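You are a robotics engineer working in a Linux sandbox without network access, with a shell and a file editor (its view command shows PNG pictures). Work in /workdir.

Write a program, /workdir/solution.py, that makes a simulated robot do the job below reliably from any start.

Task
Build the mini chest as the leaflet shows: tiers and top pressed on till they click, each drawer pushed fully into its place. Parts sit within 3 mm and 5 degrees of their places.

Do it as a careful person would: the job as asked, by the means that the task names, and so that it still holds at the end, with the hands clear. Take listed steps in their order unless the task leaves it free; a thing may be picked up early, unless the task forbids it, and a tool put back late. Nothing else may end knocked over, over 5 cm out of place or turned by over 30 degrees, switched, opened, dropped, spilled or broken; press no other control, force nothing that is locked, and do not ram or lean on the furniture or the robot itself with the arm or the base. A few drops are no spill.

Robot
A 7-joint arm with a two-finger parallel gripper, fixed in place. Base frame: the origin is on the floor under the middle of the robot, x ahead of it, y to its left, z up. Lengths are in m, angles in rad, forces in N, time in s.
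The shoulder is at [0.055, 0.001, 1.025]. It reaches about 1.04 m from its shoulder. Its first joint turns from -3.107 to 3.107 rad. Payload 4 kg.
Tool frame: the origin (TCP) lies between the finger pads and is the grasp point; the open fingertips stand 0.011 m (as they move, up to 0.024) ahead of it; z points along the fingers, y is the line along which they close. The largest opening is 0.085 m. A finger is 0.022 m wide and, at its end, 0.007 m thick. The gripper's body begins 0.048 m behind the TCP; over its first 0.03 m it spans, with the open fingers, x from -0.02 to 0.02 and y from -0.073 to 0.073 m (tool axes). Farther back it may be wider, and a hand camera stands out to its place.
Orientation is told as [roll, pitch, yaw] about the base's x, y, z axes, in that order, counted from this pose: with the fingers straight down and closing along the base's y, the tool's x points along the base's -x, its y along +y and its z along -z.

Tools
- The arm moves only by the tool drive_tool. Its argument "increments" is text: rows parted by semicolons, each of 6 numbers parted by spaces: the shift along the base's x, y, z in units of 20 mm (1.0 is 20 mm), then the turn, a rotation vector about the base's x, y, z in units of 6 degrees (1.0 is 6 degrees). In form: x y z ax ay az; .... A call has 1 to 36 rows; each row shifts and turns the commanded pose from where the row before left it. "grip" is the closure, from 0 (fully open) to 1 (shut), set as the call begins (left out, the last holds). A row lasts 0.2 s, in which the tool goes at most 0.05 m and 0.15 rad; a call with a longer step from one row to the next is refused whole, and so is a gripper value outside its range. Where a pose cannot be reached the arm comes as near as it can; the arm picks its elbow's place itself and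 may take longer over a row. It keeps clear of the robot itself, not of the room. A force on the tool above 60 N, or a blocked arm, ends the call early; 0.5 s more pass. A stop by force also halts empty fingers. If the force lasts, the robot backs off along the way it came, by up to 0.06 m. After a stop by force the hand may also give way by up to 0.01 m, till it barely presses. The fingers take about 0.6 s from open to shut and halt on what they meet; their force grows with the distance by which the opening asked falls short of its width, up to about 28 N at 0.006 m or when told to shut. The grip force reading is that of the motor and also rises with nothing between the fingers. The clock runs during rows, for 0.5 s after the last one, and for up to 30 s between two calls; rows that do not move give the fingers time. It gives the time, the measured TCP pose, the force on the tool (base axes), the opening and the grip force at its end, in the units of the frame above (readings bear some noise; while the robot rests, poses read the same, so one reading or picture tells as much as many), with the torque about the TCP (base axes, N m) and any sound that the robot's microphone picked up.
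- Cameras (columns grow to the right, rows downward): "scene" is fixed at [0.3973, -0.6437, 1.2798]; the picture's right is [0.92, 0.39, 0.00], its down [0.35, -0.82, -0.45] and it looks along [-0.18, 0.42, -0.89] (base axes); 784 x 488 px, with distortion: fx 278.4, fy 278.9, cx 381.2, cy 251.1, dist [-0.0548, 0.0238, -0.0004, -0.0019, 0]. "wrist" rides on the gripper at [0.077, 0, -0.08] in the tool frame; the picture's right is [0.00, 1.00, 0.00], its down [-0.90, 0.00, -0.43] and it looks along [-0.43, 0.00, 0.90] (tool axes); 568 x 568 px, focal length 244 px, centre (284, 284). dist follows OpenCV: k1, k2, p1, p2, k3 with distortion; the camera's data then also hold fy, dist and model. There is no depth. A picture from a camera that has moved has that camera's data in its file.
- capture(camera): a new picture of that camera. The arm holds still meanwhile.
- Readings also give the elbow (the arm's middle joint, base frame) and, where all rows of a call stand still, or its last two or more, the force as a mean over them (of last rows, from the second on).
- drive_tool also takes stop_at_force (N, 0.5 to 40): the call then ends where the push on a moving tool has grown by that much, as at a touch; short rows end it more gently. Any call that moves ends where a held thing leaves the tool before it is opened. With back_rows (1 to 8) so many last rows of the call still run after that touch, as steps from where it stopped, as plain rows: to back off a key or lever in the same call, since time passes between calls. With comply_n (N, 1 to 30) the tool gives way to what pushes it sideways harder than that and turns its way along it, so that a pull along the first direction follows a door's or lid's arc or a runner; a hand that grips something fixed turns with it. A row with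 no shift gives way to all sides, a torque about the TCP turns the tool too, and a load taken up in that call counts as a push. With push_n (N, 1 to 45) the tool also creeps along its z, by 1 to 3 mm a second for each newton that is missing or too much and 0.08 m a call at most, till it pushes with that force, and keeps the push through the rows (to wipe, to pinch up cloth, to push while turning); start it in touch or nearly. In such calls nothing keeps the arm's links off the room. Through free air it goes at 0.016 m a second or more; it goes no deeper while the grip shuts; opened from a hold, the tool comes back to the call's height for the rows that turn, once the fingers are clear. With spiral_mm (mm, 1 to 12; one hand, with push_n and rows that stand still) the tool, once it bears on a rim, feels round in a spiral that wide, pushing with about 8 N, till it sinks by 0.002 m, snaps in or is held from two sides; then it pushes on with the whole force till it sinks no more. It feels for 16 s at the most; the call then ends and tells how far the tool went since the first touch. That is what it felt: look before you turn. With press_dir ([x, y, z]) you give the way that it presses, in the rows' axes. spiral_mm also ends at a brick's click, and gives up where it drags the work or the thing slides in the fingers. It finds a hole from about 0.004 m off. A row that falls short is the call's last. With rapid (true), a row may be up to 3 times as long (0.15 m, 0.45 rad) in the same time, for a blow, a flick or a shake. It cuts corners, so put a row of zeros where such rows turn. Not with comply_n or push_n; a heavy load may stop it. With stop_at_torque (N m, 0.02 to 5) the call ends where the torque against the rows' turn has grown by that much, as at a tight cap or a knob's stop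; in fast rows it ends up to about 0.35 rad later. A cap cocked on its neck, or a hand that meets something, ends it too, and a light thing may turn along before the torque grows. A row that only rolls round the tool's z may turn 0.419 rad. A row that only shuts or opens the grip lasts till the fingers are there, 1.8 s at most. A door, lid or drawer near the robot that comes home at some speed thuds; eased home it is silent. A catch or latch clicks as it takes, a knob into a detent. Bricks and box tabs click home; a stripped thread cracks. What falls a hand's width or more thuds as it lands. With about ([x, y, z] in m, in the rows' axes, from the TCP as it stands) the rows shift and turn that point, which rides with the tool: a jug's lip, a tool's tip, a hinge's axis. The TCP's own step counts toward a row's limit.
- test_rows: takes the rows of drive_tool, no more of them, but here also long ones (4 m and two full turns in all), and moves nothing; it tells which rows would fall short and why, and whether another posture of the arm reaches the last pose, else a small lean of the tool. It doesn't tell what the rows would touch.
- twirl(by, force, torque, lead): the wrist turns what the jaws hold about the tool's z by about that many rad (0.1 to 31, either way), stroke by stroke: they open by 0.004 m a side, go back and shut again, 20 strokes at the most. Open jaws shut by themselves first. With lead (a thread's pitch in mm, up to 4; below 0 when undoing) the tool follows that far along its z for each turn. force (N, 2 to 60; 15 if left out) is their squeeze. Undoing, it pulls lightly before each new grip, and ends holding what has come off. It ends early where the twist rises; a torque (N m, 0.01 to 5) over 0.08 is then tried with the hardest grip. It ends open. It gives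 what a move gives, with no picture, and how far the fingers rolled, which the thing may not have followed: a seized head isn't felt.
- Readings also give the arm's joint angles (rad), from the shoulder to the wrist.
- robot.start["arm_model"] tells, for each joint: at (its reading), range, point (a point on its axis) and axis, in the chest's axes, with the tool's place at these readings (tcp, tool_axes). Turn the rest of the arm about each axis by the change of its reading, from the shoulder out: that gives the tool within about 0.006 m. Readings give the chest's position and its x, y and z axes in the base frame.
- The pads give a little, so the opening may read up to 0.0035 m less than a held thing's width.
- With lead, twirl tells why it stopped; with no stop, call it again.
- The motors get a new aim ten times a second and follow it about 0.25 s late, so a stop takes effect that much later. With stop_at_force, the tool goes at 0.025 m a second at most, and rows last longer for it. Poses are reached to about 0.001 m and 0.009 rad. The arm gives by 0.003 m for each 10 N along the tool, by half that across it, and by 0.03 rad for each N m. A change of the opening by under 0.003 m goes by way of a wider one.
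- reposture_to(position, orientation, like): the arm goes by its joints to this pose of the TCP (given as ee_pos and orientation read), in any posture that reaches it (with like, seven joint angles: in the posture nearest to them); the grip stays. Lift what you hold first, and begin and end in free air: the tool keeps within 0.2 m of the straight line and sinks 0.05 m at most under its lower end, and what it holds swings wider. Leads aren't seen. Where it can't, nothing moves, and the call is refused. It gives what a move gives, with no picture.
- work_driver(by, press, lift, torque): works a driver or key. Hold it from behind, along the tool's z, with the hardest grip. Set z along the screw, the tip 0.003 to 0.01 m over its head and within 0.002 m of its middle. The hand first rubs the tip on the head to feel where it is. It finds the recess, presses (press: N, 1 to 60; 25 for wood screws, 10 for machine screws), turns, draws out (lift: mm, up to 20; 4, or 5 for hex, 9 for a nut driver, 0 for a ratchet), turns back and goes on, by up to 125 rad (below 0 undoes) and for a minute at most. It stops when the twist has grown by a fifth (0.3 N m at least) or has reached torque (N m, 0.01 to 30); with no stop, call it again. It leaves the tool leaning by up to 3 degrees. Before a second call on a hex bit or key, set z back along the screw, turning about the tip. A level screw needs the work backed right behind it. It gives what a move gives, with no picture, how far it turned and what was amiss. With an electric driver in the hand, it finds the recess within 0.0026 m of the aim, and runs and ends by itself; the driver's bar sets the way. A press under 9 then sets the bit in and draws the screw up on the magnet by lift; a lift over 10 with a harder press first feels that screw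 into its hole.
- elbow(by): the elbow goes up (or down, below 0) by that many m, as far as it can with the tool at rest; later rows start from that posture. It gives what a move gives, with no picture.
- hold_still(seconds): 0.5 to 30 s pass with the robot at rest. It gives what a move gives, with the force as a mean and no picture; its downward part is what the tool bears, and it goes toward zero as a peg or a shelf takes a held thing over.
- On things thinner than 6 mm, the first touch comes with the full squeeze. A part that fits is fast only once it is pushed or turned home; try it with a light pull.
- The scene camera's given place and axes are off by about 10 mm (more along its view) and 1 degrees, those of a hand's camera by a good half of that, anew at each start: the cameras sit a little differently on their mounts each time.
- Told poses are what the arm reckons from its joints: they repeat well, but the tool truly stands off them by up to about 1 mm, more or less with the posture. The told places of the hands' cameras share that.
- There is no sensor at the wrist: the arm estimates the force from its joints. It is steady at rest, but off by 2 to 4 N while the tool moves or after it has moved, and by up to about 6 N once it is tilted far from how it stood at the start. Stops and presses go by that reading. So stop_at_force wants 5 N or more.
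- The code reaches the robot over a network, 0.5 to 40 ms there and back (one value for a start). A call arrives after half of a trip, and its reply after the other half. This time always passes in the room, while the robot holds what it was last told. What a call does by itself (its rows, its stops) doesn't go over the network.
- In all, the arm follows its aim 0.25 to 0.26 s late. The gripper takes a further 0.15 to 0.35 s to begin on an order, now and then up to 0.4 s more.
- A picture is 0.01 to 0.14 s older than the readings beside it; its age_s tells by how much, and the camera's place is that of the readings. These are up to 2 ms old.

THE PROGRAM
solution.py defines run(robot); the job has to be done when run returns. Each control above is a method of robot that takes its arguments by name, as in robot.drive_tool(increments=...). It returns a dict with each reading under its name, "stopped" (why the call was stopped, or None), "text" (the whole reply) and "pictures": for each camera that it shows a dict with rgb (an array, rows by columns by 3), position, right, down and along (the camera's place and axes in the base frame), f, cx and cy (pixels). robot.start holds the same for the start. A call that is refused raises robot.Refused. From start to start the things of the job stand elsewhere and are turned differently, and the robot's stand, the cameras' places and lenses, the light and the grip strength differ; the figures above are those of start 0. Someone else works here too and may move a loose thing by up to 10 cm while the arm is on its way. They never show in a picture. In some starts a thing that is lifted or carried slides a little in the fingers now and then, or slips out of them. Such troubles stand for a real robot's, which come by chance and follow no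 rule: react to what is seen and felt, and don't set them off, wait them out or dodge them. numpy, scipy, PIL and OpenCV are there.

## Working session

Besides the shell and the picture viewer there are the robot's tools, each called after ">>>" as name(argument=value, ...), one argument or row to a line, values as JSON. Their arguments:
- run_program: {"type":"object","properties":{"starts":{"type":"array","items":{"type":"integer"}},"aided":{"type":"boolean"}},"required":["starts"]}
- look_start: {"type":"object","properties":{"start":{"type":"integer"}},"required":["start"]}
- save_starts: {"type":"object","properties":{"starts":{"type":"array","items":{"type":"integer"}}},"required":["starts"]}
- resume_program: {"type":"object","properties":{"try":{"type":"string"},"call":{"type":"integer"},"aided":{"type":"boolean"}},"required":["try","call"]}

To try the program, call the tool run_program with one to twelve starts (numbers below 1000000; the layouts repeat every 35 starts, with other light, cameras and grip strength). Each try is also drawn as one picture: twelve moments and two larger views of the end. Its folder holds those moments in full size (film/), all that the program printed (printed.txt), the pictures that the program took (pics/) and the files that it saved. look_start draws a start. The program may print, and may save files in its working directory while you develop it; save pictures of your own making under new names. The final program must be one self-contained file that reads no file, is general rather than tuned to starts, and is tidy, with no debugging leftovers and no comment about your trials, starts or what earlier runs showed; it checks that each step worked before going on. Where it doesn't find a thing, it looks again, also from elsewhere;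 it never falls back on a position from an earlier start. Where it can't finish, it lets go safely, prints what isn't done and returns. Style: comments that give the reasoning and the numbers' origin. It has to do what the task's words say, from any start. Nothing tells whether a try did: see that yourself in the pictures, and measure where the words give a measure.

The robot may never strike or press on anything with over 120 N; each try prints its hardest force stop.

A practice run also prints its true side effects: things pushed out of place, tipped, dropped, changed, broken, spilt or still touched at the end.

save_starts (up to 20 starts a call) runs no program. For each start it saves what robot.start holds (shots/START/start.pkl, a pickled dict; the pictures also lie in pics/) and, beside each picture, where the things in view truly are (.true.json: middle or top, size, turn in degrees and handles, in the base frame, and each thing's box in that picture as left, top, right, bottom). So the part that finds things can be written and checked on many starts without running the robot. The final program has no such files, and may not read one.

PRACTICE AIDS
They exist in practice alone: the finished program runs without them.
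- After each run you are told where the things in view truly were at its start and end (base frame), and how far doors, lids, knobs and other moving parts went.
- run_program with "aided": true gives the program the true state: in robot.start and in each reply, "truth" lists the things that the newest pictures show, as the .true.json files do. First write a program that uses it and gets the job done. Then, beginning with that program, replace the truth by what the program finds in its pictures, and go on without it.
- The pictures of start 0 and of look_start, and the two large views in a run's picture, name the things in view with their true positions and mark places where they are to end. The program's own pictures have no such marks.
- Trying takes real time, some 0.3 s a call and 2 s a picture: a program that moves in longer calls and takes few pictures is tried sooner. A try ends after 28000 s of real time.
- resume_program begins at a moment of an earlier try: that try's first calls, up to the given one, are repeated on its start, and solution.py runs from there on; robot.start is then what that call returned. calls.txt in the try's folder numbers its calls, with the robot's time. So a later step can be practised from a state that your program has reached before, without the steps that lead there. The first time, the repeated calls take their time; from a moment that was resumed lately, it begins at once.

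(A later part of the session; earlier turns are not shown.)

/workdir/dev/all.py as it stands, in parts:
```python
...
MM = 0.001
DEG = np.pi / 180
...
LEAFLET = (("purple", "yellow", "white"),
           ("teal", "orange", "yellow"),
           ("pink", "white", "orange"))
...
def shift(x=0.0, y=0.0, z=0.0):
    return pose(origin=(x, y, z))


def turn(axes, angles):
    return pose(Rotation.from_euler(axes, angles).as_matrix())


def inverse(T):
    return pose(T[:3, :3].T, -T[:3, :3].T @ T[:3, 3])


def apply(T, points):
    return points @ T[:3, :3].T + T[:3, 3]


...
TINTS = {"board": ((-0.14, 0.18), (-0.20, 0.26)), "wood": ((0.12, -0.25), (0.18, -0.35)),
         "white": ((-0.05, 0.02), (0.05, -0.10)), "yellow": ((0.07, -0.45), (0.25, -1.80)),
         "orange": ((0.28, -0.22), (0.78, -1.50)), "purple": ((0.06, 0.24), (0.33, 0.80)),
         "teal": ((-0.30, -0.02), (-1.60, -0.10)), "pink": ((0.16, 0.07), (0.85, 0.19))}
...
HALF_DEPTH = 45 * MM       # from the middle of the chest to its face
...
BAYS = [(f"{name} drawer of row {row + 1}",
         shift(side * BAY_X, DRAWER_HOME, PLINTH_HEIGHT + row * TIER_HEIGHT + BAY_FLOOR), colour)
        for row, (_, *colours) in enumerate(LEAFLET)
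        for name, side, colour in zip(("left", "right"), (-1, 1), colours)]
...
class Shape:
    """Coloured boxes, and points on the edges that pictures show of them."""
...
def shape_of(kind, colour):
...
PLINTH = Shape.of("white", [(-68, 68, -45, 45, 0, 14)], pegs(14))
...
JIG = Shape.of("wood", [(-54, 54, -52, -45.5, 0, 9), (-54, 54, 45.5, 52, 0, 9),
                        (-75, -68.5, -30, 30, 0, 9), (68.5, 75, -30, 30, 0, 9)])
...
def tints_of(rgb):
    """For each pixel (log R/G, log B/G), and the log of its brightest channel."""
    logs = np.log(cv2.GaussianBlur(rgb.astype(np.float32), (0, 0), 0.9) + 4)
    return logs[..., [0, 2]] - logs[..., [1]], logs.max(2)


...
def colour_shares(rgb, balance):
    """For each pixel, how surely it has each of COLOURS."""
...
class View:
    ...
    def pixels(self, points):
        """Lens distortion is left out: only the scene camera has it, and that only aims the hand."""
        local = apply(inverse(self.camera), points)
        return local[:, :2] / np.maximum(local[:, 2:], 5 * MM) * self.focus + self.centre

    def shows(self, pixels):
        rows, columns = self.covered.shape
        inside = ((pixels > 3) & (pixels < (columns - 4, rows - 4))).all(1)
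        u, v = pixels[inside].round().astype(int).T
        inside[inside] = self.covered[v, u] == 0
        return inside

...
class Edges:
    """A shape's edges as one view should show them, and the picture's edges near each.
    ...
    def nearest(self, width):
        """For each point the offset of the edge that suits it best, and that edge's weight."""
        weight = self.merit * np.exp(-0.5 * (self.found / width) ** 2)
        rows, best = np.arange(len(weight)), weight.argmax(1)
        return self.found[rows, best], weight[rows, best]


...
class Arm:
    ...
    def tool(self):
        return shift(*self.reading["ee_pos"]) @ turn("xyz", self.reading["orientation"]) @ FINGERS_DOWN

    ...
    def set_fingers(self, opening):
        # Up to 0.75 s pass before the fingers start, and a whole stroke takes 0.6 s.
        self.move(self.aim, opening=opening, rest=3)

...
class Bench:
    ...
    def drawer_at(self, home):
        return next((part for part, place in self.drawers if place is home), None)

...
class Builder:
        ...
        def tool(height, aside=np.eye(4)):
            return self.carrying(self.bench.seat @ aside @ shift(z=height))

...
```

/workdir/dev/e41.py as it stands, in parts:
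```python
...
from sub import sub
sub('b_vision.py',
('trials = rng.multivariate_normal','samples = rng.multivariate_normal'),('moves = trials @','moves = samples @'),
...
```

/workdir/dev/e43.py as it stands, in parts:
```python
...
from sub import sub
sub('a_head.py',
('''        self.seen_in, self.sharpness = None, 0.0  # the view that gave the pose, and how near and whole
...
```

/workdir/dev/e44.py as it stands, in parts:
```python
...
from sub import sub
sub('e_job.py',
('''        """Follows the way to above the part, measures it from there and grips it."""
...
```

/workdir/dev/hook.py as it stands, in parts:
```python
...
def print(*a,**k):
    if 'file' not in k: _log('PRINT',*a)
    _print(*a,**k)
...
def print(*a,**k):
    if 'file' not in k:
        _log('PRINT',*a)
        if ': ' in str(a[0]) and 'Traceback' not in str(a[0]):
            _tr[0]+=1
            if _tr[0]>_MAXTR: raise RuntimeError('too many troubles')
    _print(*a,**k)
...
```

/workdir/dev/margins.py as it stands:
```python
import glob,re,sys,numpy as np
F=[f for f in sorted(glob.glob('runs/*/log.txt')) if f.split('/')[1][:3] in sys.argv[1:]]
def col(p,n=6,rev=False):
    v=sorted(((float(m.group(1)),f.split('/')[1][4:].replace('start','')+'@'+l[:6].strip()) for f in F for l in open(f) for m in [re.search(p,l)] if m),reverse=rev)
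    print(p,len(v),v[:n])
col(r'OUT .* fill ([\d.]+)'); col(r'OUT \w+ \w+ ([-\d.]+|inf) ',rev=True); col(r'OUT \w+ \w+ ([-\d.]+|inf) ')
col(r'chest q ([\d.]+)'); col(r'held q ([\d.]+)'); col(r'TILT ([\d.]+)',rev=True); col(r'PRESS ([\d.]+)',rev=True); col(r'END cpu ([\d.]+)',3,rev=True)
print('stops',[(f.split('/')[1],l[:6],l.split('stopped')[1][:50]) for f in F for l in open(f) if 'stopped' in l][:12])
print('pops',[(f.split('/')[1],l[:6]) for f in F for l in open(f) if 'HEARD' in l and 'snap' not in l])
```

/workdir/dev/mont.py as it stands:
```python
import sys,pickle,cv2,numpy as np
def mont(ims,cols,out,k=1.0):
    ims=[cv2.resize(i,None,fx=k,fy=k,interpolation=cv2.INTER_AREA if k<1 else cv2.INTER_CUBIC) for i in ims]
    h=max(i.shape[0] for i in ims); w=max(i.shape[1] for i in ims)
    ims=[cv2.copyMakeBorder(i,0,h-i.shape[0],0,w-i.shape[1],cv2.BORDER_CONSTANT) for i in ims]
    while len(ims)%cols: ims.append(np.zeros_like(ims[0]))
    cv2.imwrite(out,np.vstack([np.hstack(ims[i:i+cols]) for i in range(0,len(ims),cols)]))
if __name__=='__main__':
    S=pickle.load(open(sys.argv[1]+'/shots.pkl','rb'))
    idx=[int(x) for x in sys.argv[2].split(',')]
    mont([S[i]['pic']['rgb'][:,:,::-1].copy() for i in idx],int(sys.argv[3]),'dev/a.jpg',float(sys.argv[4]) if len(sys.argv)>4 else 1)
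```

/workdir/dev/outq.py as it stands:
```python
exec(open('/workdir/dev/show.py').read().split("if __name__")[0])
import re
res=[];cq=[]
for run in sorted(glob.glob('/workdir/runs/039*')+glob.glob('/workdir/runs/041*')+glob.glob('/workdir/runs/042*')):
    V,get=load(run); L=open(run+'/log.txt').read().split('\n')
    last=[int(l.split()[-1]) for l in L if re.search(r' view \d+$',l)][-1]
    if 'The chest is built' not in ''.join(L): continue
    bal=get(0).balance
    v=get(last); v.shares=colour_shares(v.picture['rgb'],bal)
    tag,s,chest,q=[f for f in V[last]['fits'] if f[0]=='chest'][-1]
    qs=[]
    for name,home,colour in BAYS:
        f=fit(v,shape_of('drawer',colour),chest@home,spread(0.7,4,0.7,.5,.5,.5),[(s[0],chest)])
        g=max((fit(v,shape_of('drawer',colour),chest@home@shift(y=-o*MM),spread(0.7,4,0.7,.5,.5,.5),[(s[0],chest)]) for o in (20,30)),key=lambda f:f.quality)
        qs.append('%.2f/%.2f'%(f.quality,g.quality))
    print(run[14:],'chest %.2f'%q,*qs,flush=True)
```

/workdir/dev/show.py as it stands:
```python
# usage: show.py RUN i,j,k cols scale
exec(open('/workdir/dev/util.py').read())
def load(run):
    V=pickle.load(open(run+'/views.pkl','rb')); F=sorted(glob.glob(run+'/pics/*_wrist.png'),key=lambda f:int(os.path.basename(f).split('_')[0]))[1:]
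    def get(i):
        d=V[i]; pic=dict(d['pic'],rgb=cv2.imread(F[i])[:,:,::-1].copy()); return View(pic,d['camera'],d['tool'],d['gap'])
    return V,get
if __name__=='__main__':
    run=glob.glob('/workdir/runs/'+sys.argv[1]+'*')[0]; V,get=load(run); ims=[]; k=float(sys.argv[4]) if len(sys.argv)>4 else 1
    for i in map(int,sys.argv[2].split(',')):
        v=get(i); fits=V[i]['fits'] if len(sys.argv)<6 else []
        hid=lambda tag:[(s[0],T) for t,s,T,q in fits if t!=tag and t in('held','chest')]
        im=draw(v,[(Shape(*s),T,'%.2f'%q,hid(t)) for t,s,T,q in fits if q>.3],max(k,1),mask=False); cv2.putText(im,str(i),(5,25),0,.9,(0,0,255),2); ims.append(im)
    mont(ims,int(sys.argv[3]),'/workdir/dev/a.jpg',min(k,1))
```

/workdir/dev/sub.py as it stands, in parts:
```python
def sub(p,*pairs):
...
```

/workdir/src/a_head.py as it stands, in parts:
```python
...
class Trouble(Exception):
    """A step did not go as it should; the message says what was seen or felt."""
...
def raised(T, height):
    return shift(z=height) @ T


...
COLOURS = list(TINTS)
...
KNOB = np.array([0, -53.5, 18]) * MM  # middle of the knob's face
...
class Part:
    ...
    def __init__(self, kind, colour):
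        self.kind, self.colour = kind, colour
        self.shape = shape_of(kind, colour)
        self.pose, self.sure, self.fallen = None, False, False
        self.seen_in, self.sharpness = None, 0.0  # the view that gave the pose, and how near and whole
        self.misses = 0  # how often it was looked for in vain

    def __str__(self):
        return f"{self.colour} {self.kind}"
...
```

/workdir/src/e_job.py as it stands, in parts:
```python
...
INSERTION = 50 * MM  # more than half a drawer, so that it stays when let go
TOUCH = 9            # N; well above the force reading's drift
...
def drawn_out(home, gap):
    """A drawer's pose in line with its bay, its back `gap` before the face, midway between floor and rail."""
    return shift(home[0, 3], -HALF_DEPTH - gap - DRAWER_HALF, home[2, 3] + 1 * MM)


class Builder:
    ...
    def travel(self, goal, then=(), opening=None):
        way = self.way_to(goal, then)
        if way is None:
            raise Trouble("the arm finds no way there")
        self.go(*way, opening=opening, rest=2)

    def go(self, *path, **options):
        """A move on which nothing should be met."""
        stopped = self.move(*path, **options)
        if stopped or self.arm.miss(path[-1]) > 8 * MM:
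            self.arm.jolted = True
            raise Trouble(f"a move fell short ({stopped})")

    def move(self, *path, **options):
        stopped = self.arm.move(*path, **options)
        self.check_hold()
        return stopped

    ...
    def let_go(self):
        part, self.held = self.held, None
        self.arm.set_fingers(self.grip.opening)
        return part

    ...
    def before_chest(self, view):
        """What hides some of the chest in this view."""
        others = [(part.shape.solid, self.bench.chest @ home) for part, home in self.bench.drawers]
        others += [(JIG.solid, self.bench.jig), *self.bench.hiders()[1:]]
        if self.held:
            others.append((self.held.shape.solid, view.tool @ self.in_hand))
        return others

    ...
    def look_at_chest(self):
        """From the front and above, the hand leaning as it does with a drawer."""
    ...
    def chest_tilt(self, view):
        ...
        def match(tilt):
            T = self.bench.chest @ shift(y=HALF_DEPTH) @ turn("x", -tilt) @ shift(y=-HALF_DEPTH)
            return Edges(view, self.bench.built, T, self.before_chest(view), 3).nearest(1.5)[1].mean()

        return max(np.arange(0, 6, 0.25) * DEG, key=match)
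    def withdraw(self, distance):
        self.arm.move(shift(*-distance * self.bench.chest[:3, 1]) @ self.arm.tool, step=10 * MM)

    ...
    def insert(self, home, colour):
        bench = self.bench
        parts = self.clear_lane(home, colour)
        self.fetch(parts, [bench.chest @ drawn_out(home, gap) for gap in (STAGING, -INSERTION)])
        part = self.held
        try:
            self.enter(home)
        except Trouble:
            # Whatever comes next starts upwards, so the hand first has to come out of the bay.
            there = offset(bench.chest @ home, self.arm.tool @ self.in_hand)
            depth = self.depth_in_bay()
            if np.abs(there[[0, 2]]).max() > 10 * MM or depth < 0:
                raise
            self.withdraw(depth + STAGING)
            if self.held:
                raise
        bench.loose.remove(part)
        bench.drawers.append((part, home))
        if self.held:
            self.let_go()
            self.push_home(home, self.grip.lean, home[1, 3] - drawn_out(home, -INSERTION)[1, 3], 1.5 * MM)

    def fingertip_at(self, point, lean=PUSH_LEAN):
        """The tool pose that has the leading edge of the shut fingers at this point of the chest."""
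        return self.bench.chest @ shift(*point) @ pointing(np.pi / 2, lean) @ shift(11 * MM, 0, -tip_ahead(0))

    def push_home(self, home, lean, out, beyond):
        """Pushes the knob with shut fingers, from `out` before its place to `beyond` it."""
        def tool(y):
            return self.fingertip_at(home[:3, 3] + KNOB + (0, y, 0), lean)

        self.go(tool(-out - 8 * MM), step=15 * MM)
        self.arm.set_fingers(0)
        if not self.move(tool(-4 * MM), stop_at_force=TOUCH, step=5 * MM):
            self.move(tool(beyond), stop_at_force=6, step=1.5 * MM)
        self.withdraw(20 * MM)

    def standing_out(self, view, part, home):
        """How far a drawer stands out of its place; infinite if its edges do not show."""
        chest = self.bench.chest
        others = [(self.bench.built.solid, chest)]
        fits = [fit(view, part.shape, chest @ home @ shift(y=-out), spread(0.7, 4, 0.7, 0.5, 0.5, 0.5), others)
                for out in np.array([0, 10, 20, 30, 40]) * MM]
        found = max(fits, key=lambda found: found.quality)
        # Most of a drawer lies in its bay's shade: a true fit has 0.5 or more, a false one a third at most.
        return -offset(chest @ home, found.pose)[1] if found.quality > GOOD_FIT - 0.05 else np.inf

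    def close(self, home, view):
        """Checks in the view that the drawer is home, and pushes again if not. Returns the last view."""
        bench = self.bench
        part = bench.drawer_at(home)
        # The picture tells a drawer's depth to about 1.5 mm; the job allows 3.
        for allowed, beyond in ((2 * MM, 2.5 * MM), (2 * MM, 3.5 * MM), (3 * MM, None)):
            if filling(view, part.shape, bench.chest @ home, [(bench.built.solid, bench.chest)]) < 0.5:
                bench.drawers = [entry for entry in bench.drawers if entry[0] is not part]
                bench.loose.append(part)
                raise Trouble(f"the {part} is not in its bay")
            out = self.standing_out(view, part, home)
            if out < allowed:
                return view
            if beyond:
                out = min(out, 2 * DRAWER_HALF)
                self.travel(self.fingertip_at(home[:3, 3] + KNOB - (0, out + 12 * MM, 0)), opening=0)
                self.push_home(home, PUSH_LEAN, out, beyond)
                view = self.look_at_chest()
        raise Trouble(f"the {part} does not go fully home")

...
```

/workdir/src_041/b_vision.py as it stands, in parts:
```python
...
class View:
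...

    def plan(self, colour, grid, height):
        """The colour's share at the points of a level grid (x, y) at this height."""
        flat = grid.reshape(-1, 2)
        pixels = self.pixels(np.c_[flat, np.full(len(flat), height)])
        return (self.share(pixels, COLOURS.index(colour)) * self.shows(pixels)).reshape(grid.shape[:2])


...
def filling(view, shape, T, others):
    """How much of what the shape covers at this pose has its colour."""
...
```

View /workdir/dev/b.jpg

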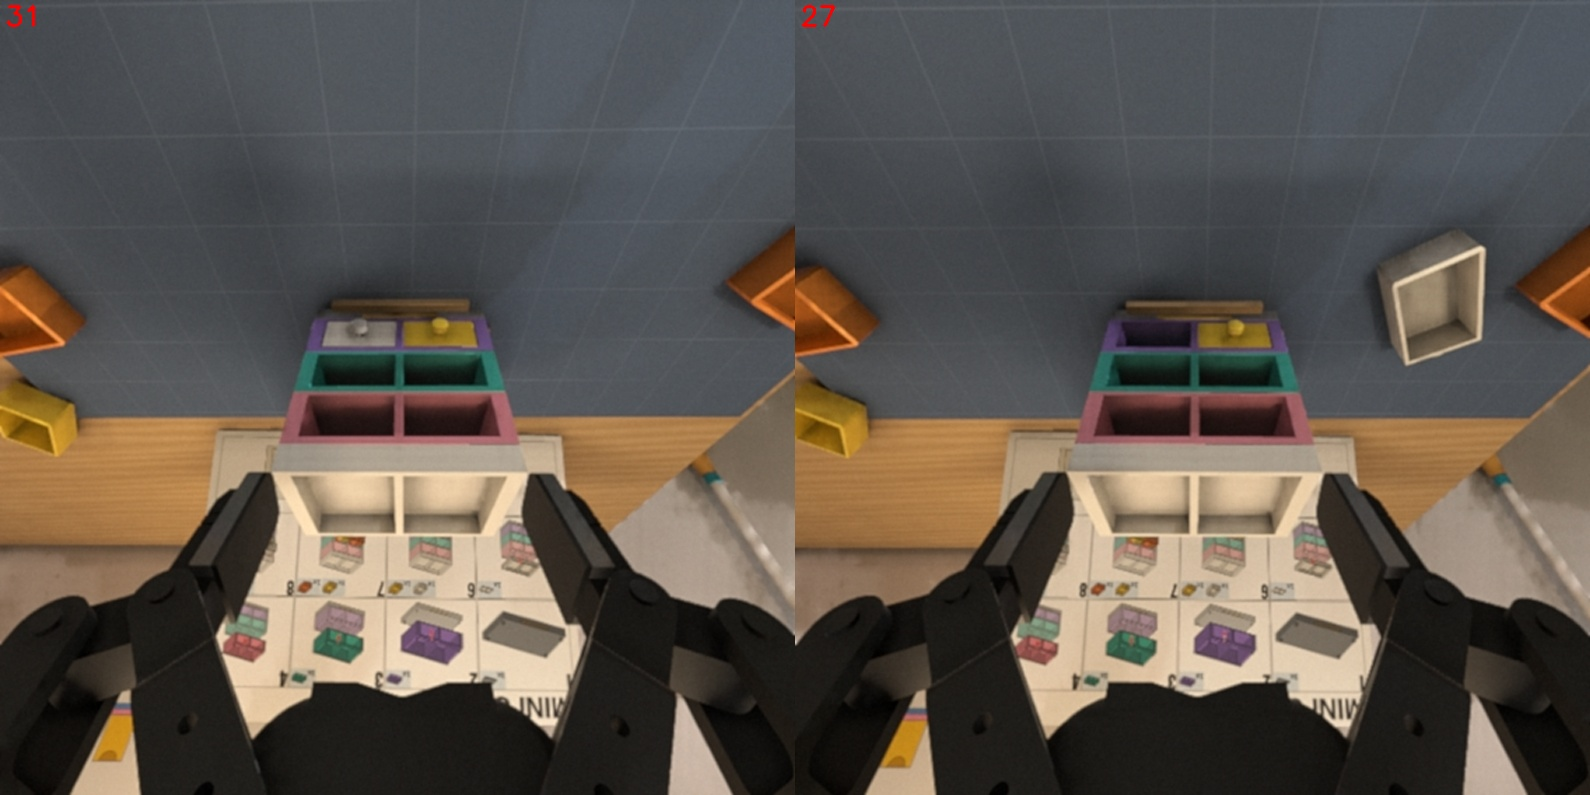

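View /workdir/dev/a.jpg

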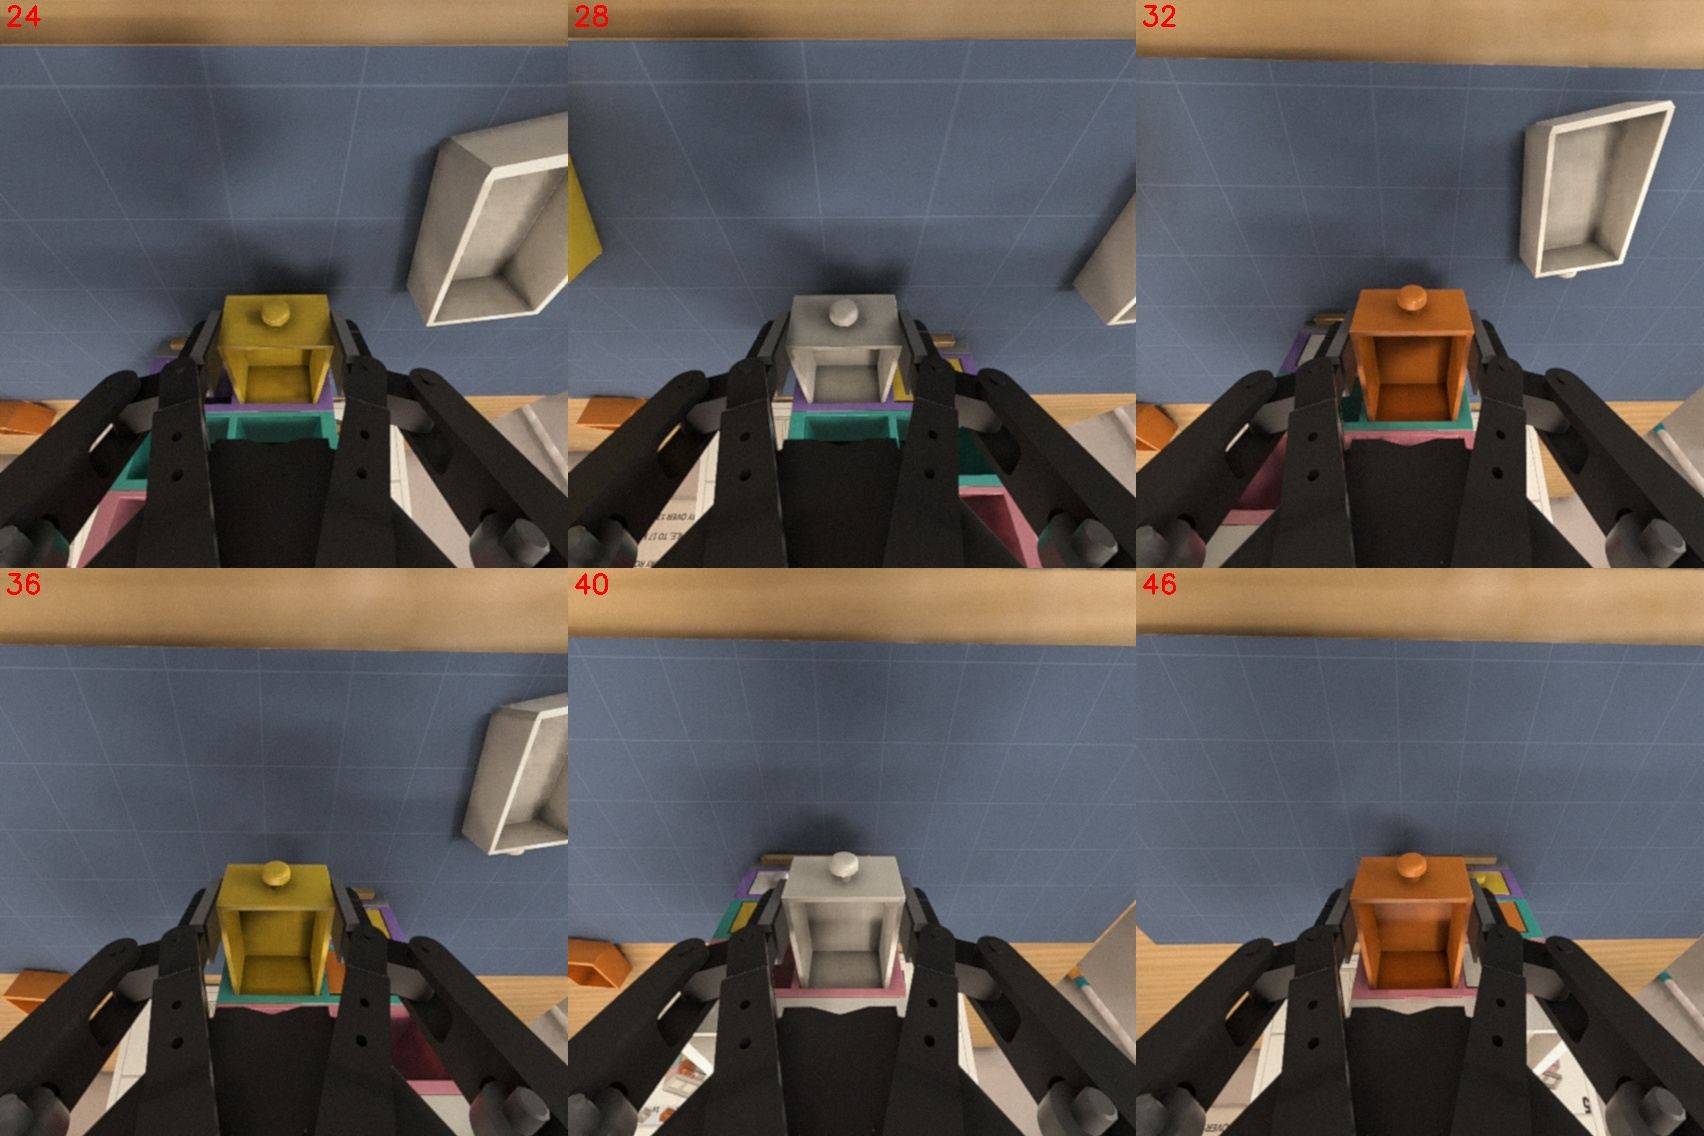

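```bash
cd /workdir; cat > dev/wt.py <<'E'
exec(open('/workdir/dev/show.py').read().split("if __name__")[0])
import re
out=[]
def face(v,tint,T,pts):
    px=v.pixels(apply(T,pts)); ok=v.shows(px)
    if ok.sum()<5: return None
    u,w=px[ok].round().astype(int).T
    return np.r_[np.median(tint[0][w,u],0)-v.balance,np.exp(np.median(tint[1][w,u]))]
g=lambda xs,ys,zs:np.array(list(itertools.product(xs,ys,zs)))*MM
front=g([-20,-16,-12,12,16,20],[-42.5],[8,12,16,20])
for run in sorted(glob.glob('/workdir/runs/039*')+glob.glob('/workdir/runs/04[1-9]*')):
    V,get=load(run); L=open(run+'/log.txt').read().split('\n'); bal=get(0).balance
    cv=[i for i,d in enumerate(V) if d['gap']>0.08 and any(f[0]=='chest' and len(f[1][0])>38 for f in d['fits'])]
    for kind,i in (('empty',cv[0]),('full',cv[-1])):
        v=get(i); v.balance=bal; t=tints_of(v.picture['rgb']); chest=[f for f in V[i]['fits'] if f[0]=='chest'][-1][2]
        for k,(n,home,c) in enumerate(BAYS):
            if kind=='full' and '116' in run and k>1 or kind=='full' and run.endswith('042_start99') and k>3: continue
            out.append((run[14:],i,kind+' '+(c if kind=='full' else LEAFLET[k//2][0])+str(k//2),face(v,t,chest@home,front)))
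        if kind=='full':
            for r in range(3): out.append((run[14:],i,'frame '+LEAFLET[r][0],face(v,t,chest@shift(z=(14+40*r)*MM),g([-63,63],[-45],[10,15,20,25,30]))))
    for i,d in enumerate(V):
        for tag,s,T,q in d['fits']:
            if q>.55 and (tag=='white drawer' or tag=='held' and s[1][0]==2 and len(s[0])==9) and np.linalg.norm(T[:3,3]-d['camera'][:3,3])<.22:
                eye=apply(inverse(T),d['camera'][:3,3])
                if eye[1]<-0.07:
                    v=get(i); v.balance=bal
                    out.append((run[14:],i,'close' if tag!='held' else 'held',face(v,tints_of(v.picture['rgb']),T,front))); break
pickle.dump(out,open('/workdir/dev/wt.pkl','wb'))
E
export OMP_NUM_THREADS=1; python - <<'E' 2>&1 | tail -3
exec(open('/workdir/dev/util.py').read())
print(len(PLINTH.solid),len(shape_of('tier','pink').solid),len(shape_of('top','white').solid),len(shape_of('drawer','white').solid))
E
python dev/wt.py; cat > dev/wtp.py <<'E'
import pickle,numpy as np,cv2
exec(open('/workdir/dev/util.py').read())
O=[o for o in pickle.load(open('/workdir/dev/wt.pkl','rb')) if o[3] is not None]
im=np.full((1000,1000,3),255,np.uint8); P=lambda t:(int(500+t[0]*900),int(500-t[1]*900))
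for k in np.arange(-.5,.51,.1): cv2.line(im,P((k,-1)),P((k,1)),(230,230,230)); cv2.line(im,P((-1,k)),P((1,k)),(230,230,230))
for c,(a,b) in TINTS.items(): cv2.line(im,P(a),P(b),(0,0,0),2); cv2.putText(im,c,P(a),0,.6,(0,0,0),1)
C={'full white0':(255,0,0),'full white2':(255,200,0),'close':(0,160,0),'held':(0,255,0),'empty':(0,0,255),'frame':(255,0,255),'full':(0,180,255)}
for r,i,k,t in O:
    c=C.get(k,C.get(k.split()[0])); cv2.circle(im,P(t),3,c,-1)
    if k=='full white0' and '116' in r or k=='close' and '042_start99' in r and i==44: cv2.circle(im,P(t),9,(0,0,0),1)
for j,(k,c) in enumerate(C.items()): cv2.putText(im,k,(10,20+22*j),0,.7,c,2)
cv2.imwrite('/workdir/dev/a.png',im)
E
python dev/wtp.py
```

```text
5 10 6 9Traceback (most recent call last):
  File "/workdir/dev/wt.py", line 14, in <module>
    for kind,i in (('empty',cv[0]),('full',cv[-1])):
                            ~~^^^
IndexError: list index out of range
Traceback (most recent call last):
  File "/workdir/dev/wtp.py", line 3, in <module>
    O=[o for o in pickle.load(open('/workdir/dev/wt.pkl','rb')) if o[3] is not None]
                              ~~~~^^^^^^^^^^^^^^^^^^^^^^^^^^^^
FileNotFoundError: [Errno 2] No such file or directory: '/workdir/dev/wt.pkl'
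```

View /workdir/dev/a.png

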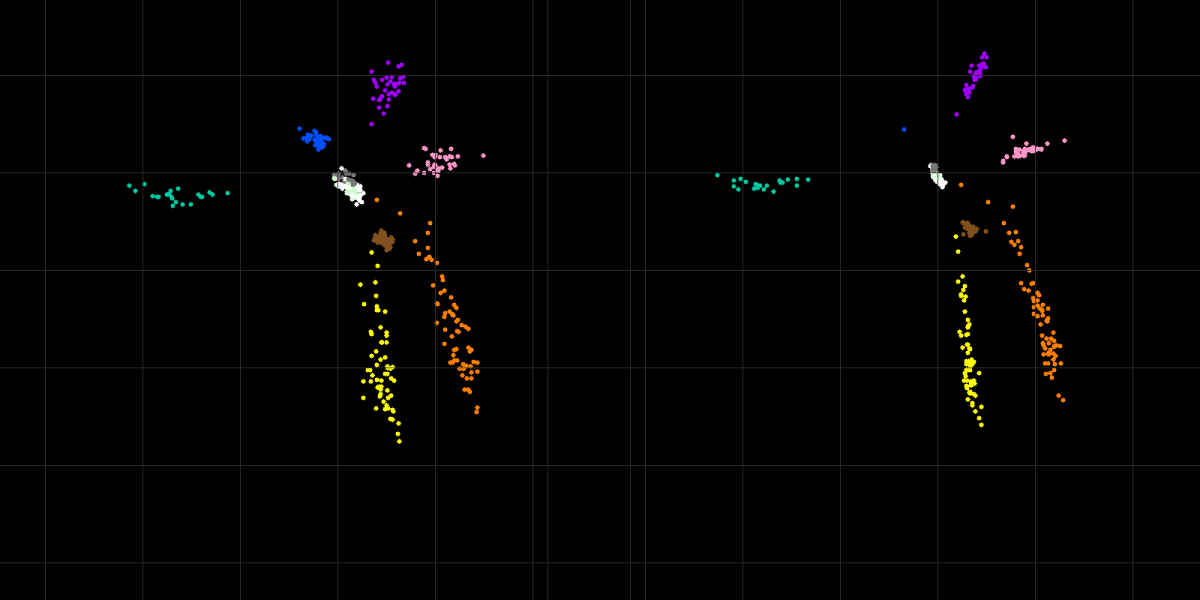

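```bash
cd /workdir; export OMP_NUM_THREADS=1; sed -i "s/    for kind,i in (('empty',cv\[0\]),('full',cv\[-1\])):/    for kind,i in (('empty',cv[0]),('full',cv[-1])) if cv else ():/" dev/wt.py; python dev/wt.py && python dev/wtp.py
```

```text
(no output)
```

View /workdir/dev/a.png

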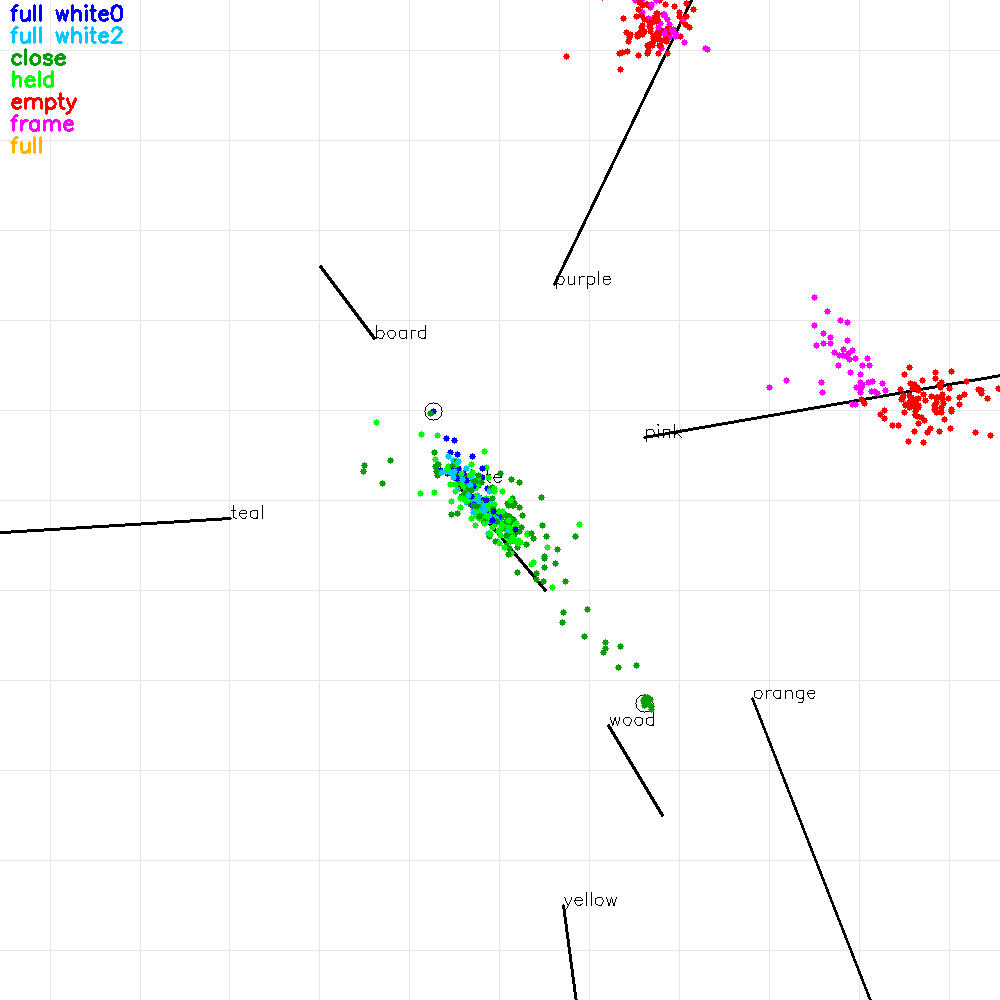

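```bash
cd /workdir; export OMP_NUM_THREADS=1; python dev/margins.py 039 041 042 043 | cut -c1-330; grep -H TILT runs/0[23]*/log.txt | awk '$NF>=1' | head -20; cat > dev/tilt.py <<'E'
exec(open('/workdir/dev/show.py').read().split("if __name__")[0])
import re,warnings; warnings.simplefilter('ignore')
for run in sorted(sum((glob.glob('/workdir/runs/'+a+'*') for a in sys.argv[1:]),[])):
    if not os.path.exists(run+'/views.pkl'): continue
    V,get=load(run); L=open(run+'/log.txt').read().split('\n'); bal=get(0).balance; row=[]; done=[]
    for a,b in zip(L,L[1:]):
        if 'TILT' in b and ' view ' in a:
            i=int(a.split()[-1]); v=get(i); v.shares=colour_shares(v.picture['rgb'],bal)
            j=max(k for k in range(i) if any(f[0]=='held' for f in V[k]['fits']))
            held=[f for f in V[j]['fits'] if f[0]=='held'][-1]; ch=[f for f in V[j]['fits'] if f[0]=='chest'][-1]
            built=Shape(*ch[1]); chest=ch[2]
            others=[(held[1][0],v.tool@inverse(V[j]['tool'])@held[2]),(JIG.solid,chest)]+[(shape_of('drawer','white').solid,chest@h) for _,h,_ in BAYS[:len(row)]]
            S=[];M=[];N=[]
            ts=np.arange(0,6,.25)
            for t in ts:
                T=chest@shift(y=HALF_DEPTH)@turn('x',-t*DEG)@shift(y=-HALF_DEPTH); w=Edges(v,built,T,others,3).nearest(1.5)[1]
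                S.append((w-.3).sum()); N.append(len(w)); M.append(w.mean())
            S=np.array(S)
            row.append('%s>%.2f n%d (%.0f|%.0f)'%(b.split()[-1],ts[S.argmax()],N[0],S[:5].max(),S[6:].max()))
    print(run[14:],*row,sep='  ',flush=True)
E
python dev/tilt.py 043
```

```text
OUT .* fill ([\d.]+) 534 [(0.54, '116@369.0'), (0.54, '116@400.2'), (0.55, '116@364.0'), (0.56, '116@366.5'), (0.56, '116@471.7'), (0.57, '116@392.6')]
OUT \w+ \w+ ([-\d.]+|inf)  534 [(inf, '116@471.7'), (inf, '116@448.0'), (inf, '116@445.4'), (inf, '116@442.9'), (inf, '116@423.9'), (inf, '116@400.2')]
OUT \w+ \w+ ([-\d.]+|inf)  534 [(-2.0, '118@585.1'), (-1.8, '97@556.5'), (-1.7, '100@421.2'), (-1.7, '85@493.3'), (-1.6, '100@461.6'), (-1.6, '75@643.5')]
chest q ([\d.]+) 1004 [(0.0, '101@119.8'), (0.0, '105@112.5'), (0.0, '107@119.0'), (0.0, '108@111.2'), (0.0, '112@333.4'), (0.0, '112@369.8')]
held q ([\d.]+) 765 [(0.56, '113@88.8'), (0.56, '70@91.8'), (0.57, '106@91.7'), (0.58, '106@88.6'), (0.59, '114@75.5'), (0.6, '116@76.3')]
TILT ([\d.]+) 265 [(3.25, '102@526.7'), (1.5, '119@443.5'), (1.0, '99@301.2'), (0.5, '85@261.8'), (0.5, '119@311.2'), (0.5, '118@381.3')]
PRESS ([\d.]+) 166 [(0.006, '99@94.6'), (0.006, '99@91.8'), (0.006, '99@211.6'), (0.006, '99@203.5'), (0.006, '99@182.0'), (0.006, '99@175.5')]
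END cpu ([\d.]+) 46 [(70.0, '84@578.4'), (63.0, '75@643.5'), (62.0, '109@633.2')]
stops [('039_start70', ' 230.3', ' in row 3: the force on the tool changed by as muc'), ('039_start70', ' 271.6', ' in row 5: the force on the tool changed by as muc'), ('039_start70', ' 311.1', ' in row 5: the force on the tool changed by as muc'), ('039_start70', ' 374.8', ' in row 3: the force on the tool changed by as muc'),
pops [('039_start83', ' 246.7'), ('043_start118', ' 311.9')]
runs/036_start35/log.txt: 809.8     TILT 5.00
runs/036_start42/log.txt: 578.3     TILT 4.75
runs/036_start42/log.txt: 683.5     TILT 4.50
runs/036_start42/log.txt: 690.5     TILT 4.75
runs/036_start42/log.txt: 697.5     TILT 4.25
runs/038_start42/log.txt: 545.7     TILT 1.25
runs/038_start42/log.txt: 645.5     TILT 5.75
runs/038_start42/log.txt: 658.6     TILT 1.00
runs/038_start42/log.txt: 666.3     TILT 2.50
043_start105  0.25>0.25 n90 (36|1)  0.25>0.25 n93 (40|4)  0.00>0.00 n92 (21|-7)  0.00>0.00 n83 (25|3)  0.00>0.00 n152 (49|0)  0.25>0.00 n120 (34|-1)
043_start107  0.25>0.25 n89 (21|-5)  0.25>0.25 n86 (21|-4)  0.00>0.00 n90 (12|-12)  0.00>0.00 n89 (17|-6)  0.25>0.25 n152 (14|-8)  0.00>0.00 n131 (7|-8)
043_start110  0.25>0.25 n61 (20|-6)  0.00>0.00 n64 (24|-3)  0.00>0.00 n64 (15|-11)  0.00>0.00 n68 (12|-10)  0.00>0.00 n110 (35|3)  0.00>0.00 n114 (25|-4)
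043_start112  0.25>0.25 n58 (19|-8)  0.25>0.25 n57 (18|-2)  0.00>0.00 n57 (14|-5)  0.25>0.25 n46 (11|-4)  0.00>0.00 n106 (33|10)  0.25>0.25 n86 (26|4)
043_start113  0.25>0.25 n54 (14|-6)  0.25>0.25 n56 (18|-3)  0.50>0.50 n53 (11|-4)  0.25>0.25 n25 (3|0)  0.25>0.25 n95 (23|5)  0.00>0.00 n94 (17|1)
043_start114  0.00>0.00 n111 (29|-3)  0.00>0.00 n115 (39|-3)  0.00>0.00 n100 (28|-8)  0.25>0.25 n120 (38|-5)  0.00>0.00 n168 (61|6)  0.00>0.00 n356 (98|4)
043_start115  0.00>0.00 n174 (84|-8)  0.00>0.00 n214 (87|-9)  0.25>0.25 n96 (40|-3)  0.00>0.00 n146 (54|-2)  0.00>0.00 n217 (88|10)  0.25>0.25 n234 (76|3)
043_start116  0.00>0.00 n100 (27|-6)  0.50>0.50 n105 (12|-5)
043_start117  0.00>0.00 n72 (26|-4)  0.00>0.00 n67 (29|-4)  0.00>0.00 n73 (18|-5)  0.00>0.00 n72 (24|-7)  0.00>0.00 n121 (36|4)  0.00>0.00 n116 (23|-4)
043_start118  0.25>0.25 n102 (36|0)  0.50>0.50 n108 (42|0)  0.00>0.00 n89 (24|-7)  0.00>0.00 n88 (24|-2)  0.00>0.00 n154 (50|8)  0.00>0.00 n156 (42|3)
043_start119  0.25>0.25 n52 (9|-7)  0.50>0.50 n50 (9|-2)  0.00>0.00 n50 (9|-4)  1.50>1.50 n14 (-2|-1)  0.25>0.25 n51 (5|2)  0.00>0.00 n281 (41|-12)
043_start99  0.00>0.00 n60 (20|-3)  0.00>0.00 n62 (25|6)  0.00>0.00 n63 (19|-2)  0.00>0.00 n56 (20|-5)  0.25>0.25 n101 (37|15)  0.00>0.00 n195 (37|-6)
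```

```bash
cd /workdir; export OMP_NUM_THREADS=1; python dev/tilt.py 042_start102 036_start42 038_start42 036_start35 042_start99; grep -B3 -A8 'TILT 3.25' runs/042_start102/log.txt | cut -c1-200; grep -n -i -B3 -A3 'HEARD' runs/043_start118/log.txt | grep -v snap | grep -A3 -B3 ' 311.9' | cut -c1-200
```

```text
036_start35  0.25>0.25 n186 (67|-5)  5.00>5.00 n161 (-32|3)
036_start42  0.50>0.50 n97 (29|-1)  0.00>0.00 n86 (-15|-18)  4.75>5.00 n101 (-17|-13)  4.50>4.75 n100 (-15|-11)  4.75>5.00 n100 (-16|3)  4.25>5.00 n103 (-15|0)  0.50>4.50 n94 (-14|-5)  0.75>5.75 n92 (-14|-6)  0.00>5.50 n89 (-15|-2)
038_start42  0.00>0.00 n95 (28|-0)  0.00>0.00 n86 (30|-4)  0.00>0.25 n100 (31|-1)  0.00>0.00 n92 (43|-1)  0.00>0.00 n95 (26|-5)  1.25>5.75 n89 (-14|-0)  5.75>4.25 n84 (-11|2)  1.00>4.25 n84 (-10|-0)  2.50>4.50 n86 (-15|1)
042_start102  0.00>0.00 n115 (44|-0)  0.00>0.00 n105 (43|1)  0.25>0.25 n85 (27|-7)  0.00>0.00 n87 (26|-9)  0.00>0.00 n165 (41|-2)  3.25>3.25 n147 (11|44)  0.00>0.00 n160 (47|-5)
042_start99  0.00>0.00 n61 (20|-6)  1.00>1.00 n65 (26|15)  0.00>0.00 n77 (27|-2)  0.00>0.00 n73 (23|-2)
 525.0   move 1 {'step': 0.01} at [  29.2 -117.8  128. ] err [-0.1 -0.3  0.1] F [-1.5 -1.5 -0.9] gap 0.054 q [ 0.7 -0.7  0.8 -2.1]   1.5s
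 526.7   move 1 {'stop_at_force': 6, 'step': 0.002} at [  29.6 -109.8  128.3] err [ 0.2 -1.3  0.5] F [-0.3 -5.4 -0.8] gap 0.054 q [ 0.7 -0.7  0.8 -2.1]   4.2s
 526.7 view 51
 526.7     TILT 3.25
 528.5   move 1 {'step': 0.01} at [  29.3 -128.7  128.5] err [-0.2  0.7  0.1] F [-0.6 -1.1 -1.3] gap 0.054 q [ 0.7 -0.7  0.8 -2. ]   3.8s
 528.5 view 52
 528.5     held q 0.68 vis 0.79 (-0.0 -1.0 -1.1 | -2.7 -0.5 -0.1) in chest (30.3 -102.0 97.3 | -1.8 -0.1 -0.0) 0.68 0.64 0.74
 528.5     chest q 0.54 vis 0.12 (-0.3 1.0 1.3 | -0.1 -0.2 -0.3)
 528.5   test True 0.5s
 529.8   move 1 {'step': 0.01} at [  29.3 -124.2  128.8] err [ 0.1 -0.1  0.6] F [-0.7 -1.1 -1.7] gap 0.054 q [ 0.7 -0.8  0.7 -2. ]   1.4s
 530.7   move 1 {'step': 0.01} at [  28.4 -120.7  127.9] err [-0.9  0.4 -0.3] F [-1.3 -1.5 -1.4] gap 0.054 q [ 0.7 -0.8  0.7 -2. ]   1.7s
 531.6   move 1 {'step': 0.01} at [  29.4 -117.5  127.7] err [ 0.2  0.6 -0.5] F [-0.9 -1.3 -1.6] gap 0.054 q [ 0.7 -0.8  0.7 -2. ]   1.5s
303- 302.4   move 1 {'stop_at_force': 9} at [-289.8 -110.9   29.7] err [ 0.1 -0.6 -0.4] F [-0.4 -0.4  1.2] gap 0.0672 q [ 0.3 -0.9  0.9 -1.2]   2.4s
304- 304.1   move 1 {'opening': 0, 'rest': 3} at [-290.1 -110.2   30.4] err [-0.2  0.4  0.5] F [-1.2 -0.9  1.1] gap 0.054 q [ 0.3 -0.9  0.9 -1.2]   2.3s
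305- 304.1   test True 1.1s
306: 311.9 HEARD thud
307- 313.9   move 40 {'opening': None, 'rest': 2} at [ -30.2 -141.3  135.7] err [-1.2 -0.3 67.5] F [-0.1  0.1 -0.2] gap 0.0 q [-0.3  0.7  0.4  2.2] THUD stopped in row 8: the held thing left the tool;
308- 313.9 PRINT left drawer of row 1: the yellow drawer slipped out of the fingers
309- 313.9   test True 0.2s
```

```bash
cd /workdir; cat > dev/e45.py <<'E'
import sys; sys.path.insert(0,'dev')
from sub import sub
sub('a_head.py',
('''        self.misses = 0  # how often it was looked for in vain
''','''        self.misses = 0   # how often it was looked for in vain
        self.lean = None  # for a drawer in its bay, a lean of the hand that has reached it there
'''))
sub('b_vision.py',
('''    def plan(self, colour, grid, height):
''','''    def of_upright_faces(self):
        """The view with the board's tint counted as white: an upright white face takes it on."""
        view = copy.copy(self)
        view.shares = self.shares.copy()
        view.shares[..., COLOURS.index("white")] += self.shares[..., COLOURS.index("board")]
        return view

    def plan(self, colour, grid, height):
'''))
sub('e_job.py',
('''            return Edges(view, self.bench.built, T, self.before_chest(view), 3).nearest(1.5)[1].mean()
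''','''            # An edge counts by what it has over chance. Where hardly any show, upright is likelier.
            return (Edges(view, self.bench.built, T, self.before_chest(view), 3).nearest(1.5)[1] - 0.3).sum() - tilt / DEG
'''.replace('''            return (Edges(view, self.bench.built, T, self.before_chest(view), 3).nearest(1.5)[1] - 0.3).sum() - tilt / DEG
''','''            return (merits - 0.3).sum() - tilt / DEG
''').replace('''            # An edge counts''','''            merits = Edges(view, self.bench.built, T, self.before_chest(view), 3).nearest(1.5)[1]
            # An edge counts''')),
('''        bench.drawers.append((part, home))
        if self.held:
            self.let_go()
            self.push_home(home, self.grip.lean, home[1, 3] - drawn_out(home, -INSERTION)[1, 3], 1.5 * MM)
''','''        bench.drawers.append((part, home))
        part.lean = self.grip.lean
        if self.held:
            self.let_go()
            self.push_home(home, home[1, 3] - drawn_out(home, -INSERTION)[1, 3], 1.5 * MM)
'''),
(('''    def push_home(self''','''    def standing_out('''),
'''    def before_knob(self, home, distance):
        return self.fingertip_at(home[:3, 3] + KNOB - (0, distance, 0), self.bench.drawer_at(home).lean)

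    def push_home(self, home, out, beyond):
        """Pushes the knob with shut fingers, from `out` before its place to `beyond` it.

        Returns how far before that place the fingers have ended.
        """
        self.go(self.before_knob(home, out + 8 * MM), stop_at_force=TOUCH, step=5 * MM)
        self.arm.set_fingers(0)
        if not self.move(self.before_knob(home, 4 * MM), stop_at_force=TOUCH, step=5 * MM):
            self.move(self.before_knob(home, -beyond), stop_at_force=6, step=1.5 * MM)
        short = (self.before_knob(home, 0) - self.arm.tool)[:3, 3] @ self.bench.chest[:3, 1]
        self.withdraw(20 * MM)
        return short

'''),
(('''        part = bench.drawer_at(home)
        # The picture tells''','''        raise Trouble(f"the {part} does not go fully home")'''),
'''        part, felt = bench.drawer_at(home), np.inf
        # The picture tells a drawer's depth to about 1.5 mm; the job allows 3.
        for allowed, beyond in ((2 * MM, 2.5 * MM), (2 * MM, 3.5 * MM), (3 * MM, None)):
            faces = view.of_upright_faces()
            if filling(faces, part.shape, bench.chest @ home, [(bench.built.solid, bench.chest)]) < 0.5:
                bench.drawers = [entry for entry in bench.drawers if entry[0] is not part]
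                bench.loose.append(part)
                raise Trouble(f"the {part} is not in its bay")
            out = self.standing_out(faces, part, home)
            # Where the picture cannot tell, the end of the last push does.
            if (out if out < np.inf else felt) < allowed:
                return view
            if beyond:
                # Much more than half out, a drawer would have tipped from its bay.
                out = min(out + 4 * MM, INSERTION + 5 * MM)
                self.travel(raised(self.before_knob(home, out + 8 * MM), 25 * MM), opening=0)
                felt = self.push_home(home, out, beyond)
                view = self.look_at_chest()
'''))
E
python dev/e45.py; dev/build.sh dev; awk 'length>120' src/*.py; grep -n PUSH_LEAN src/*.py; export OMP_NUM_THREADS=1; sed -i "s/v=get(last); v.shares=colour_shares(v.picture\['rgb'\],bal)/v=get(last); v.shares=colour_shares(v.picture['rgb'],bal); v=v.of_upright_faces()/; s/if 'The chest is built' not in ''.join(L): continue/if not any(f[0]=='chest' for f in V[last]['fits']): continue/; s/for run in sorted(.*/for run in sorted(glob.glob('\/workdir\/runs\/043*')+glob.glob('\/workdir\/runs\/042_start99')+glob.glob('\/workdir\/runs\/042_start86')):/; s/qs.append('%.2f\/%.2f'%(f.quality,g.quality))/qs.append('%.2f\/%.2f f%.2f %+.1f '%(f.quality,g.quality,filling(v,shape_of('drawer',colour),chest@home,[(s[0],chest)]),-offset(chest@home,f.pose)[1]*1000))/" dev/outq.py; python dev/outq.py
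```

```text
1899 solution.py
src/e_job.py:9:PUSH_LEAN = 30 * DEG  # keeps the hand's body off the chest while the fingertips are at its face
src/e_job.py:531:    def fingertip_at(self, point, lean=PUSH_LEAN):
042_start86 chest 0.55 0.60/0.24 f0.96 -0.0  0.62/0.17 f0.98 +0.1  0.62/0.18 f0.97 -0.2  0.67/0.26 f0.99 -0.2  0.50/0.16 f0.87 -0.7  0.62/0.21 f0.95 -1.2 
043_start105 chest 0.62 0.68/0.27 f0.98 -0.5  0.66/0.22 f0.99 -0.4  0.66/0.21 f0.96 -0.3  0.70/0.28 f0.99 -0.4  0.62/0.20 f0.90 -0.0  0.70/0.19 f1.00 -0.0 
043_start107 chest 0.53 0.60/0.24 f0.94 +0.1  0.72/0.20 f0.97 +0.3  0.57/0.22 f0.98 +0.6  0.61/0.30 f0.98 +0.3  0.66/0.25 f0.91 -1.4  0.51/0.15 f0.97 +0.7 
043_start110 chest 0.57 0.67/0.28 f0.98 -0.2  0.71/0.25 f0.95 -0.2  0.69/0.23 f0.99 -0.3  0.64/0.30 f0.98 -0.4  0.69/0.27 f0.98 -0.8  0.66/0.18 f0.98 -0.3 
043_start112 chest 0.58 0.65/0.26 f0.99 -0.1  0.72/0.24 f0.98 +0.3  0.62/0.20 f0.94 -0.4  0.65/0.32 f0.99 -0.2  0.66/0.23 f0.95 -1.0  0.61/0.22 f1.00 +0.8 
043_start113 chest 0.55 0.61/0.29 f0.99 +0.0  0.61/0.19 f0.98 -0.1  0.59/0.23 f0.95 +0.2  0.58/0.27 f0.94 -0.1  0.63/0.21 f0.99 -1.3  0.53/0.18 f0.99 +0.7 
043_start114 chest 0.56 0.65/0.24 f0.94 -0.0  0.65/0.19 f0.97 +0.1  0.56/0.18 f0.94 +0.0  0.58/0.25 f0.93 -0.4  0.62/0.17 f0.97 -1.3  0.58/0.17 f0.99 +1.1 
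043_start115 chest 0.61 0.73/0.25 f0.97 -0.4  0.64/0.18 f0.87 -0.3  0.69/0.19 f0.95 -0.3  0.63/0.21 f0.90 -0.3  0.67/0.19 f0.98 -1.5  0.63/0.13 f0.98 -0.9 
043_start116 chest 0.53 0.66/0.25 f0.93 +0.4  0.56/0.23 f0.94 -0.0  0.10/0.13 f0.01 +1.3  0.11/0.18 f0.00 +0.8  0.12/0.08 f0.00 +4.4  0.10/0.07 f0.00 +4.1 
043_start117 chest 0.58 0.63/0.29 f0.94 +0.4  0.63/0.27 f0.87 +0.1  0.61/0.23 f0.97 +0.8  0.70/0.34 f0.99 +0.0  0.73/0.27 f0.88 -1.2  0.62/0.19 f0.97 +0.7 
043_start118 chest 0.52 0.63/0.27 f0.94 -0.3  0.70/0.20 f0.88 +0.4  0.61/0.24 f0.98 -0.0  0.59/0.26 f0.99 +0.4  0.68/0.23 f0.98 -0.8  0.60/0.16 f0.99 -0.6 
043_start119 chest 0.51 0.54/0.22 f0.95 +0.4  0.64/0.20 f0.99 +0.4  0.59/0.20 f0.96 +0.2  0.58/0.27 f0.99 +0.5  0.54/0.19 f0.95 -0.7  0.56/0.17 f0.99 +0.7 
043_start99 chest 0.63 0.72/0.32 f0.97 +0.4  0.70/0.24 f0.92 +0.0  0.69/0.22 f0.98 -0.5  0.67/0.33 f0.99 +0.1  0.76/0.28 f0.88 -0.2  0.70/0.27 f0.95 +0.3 
```

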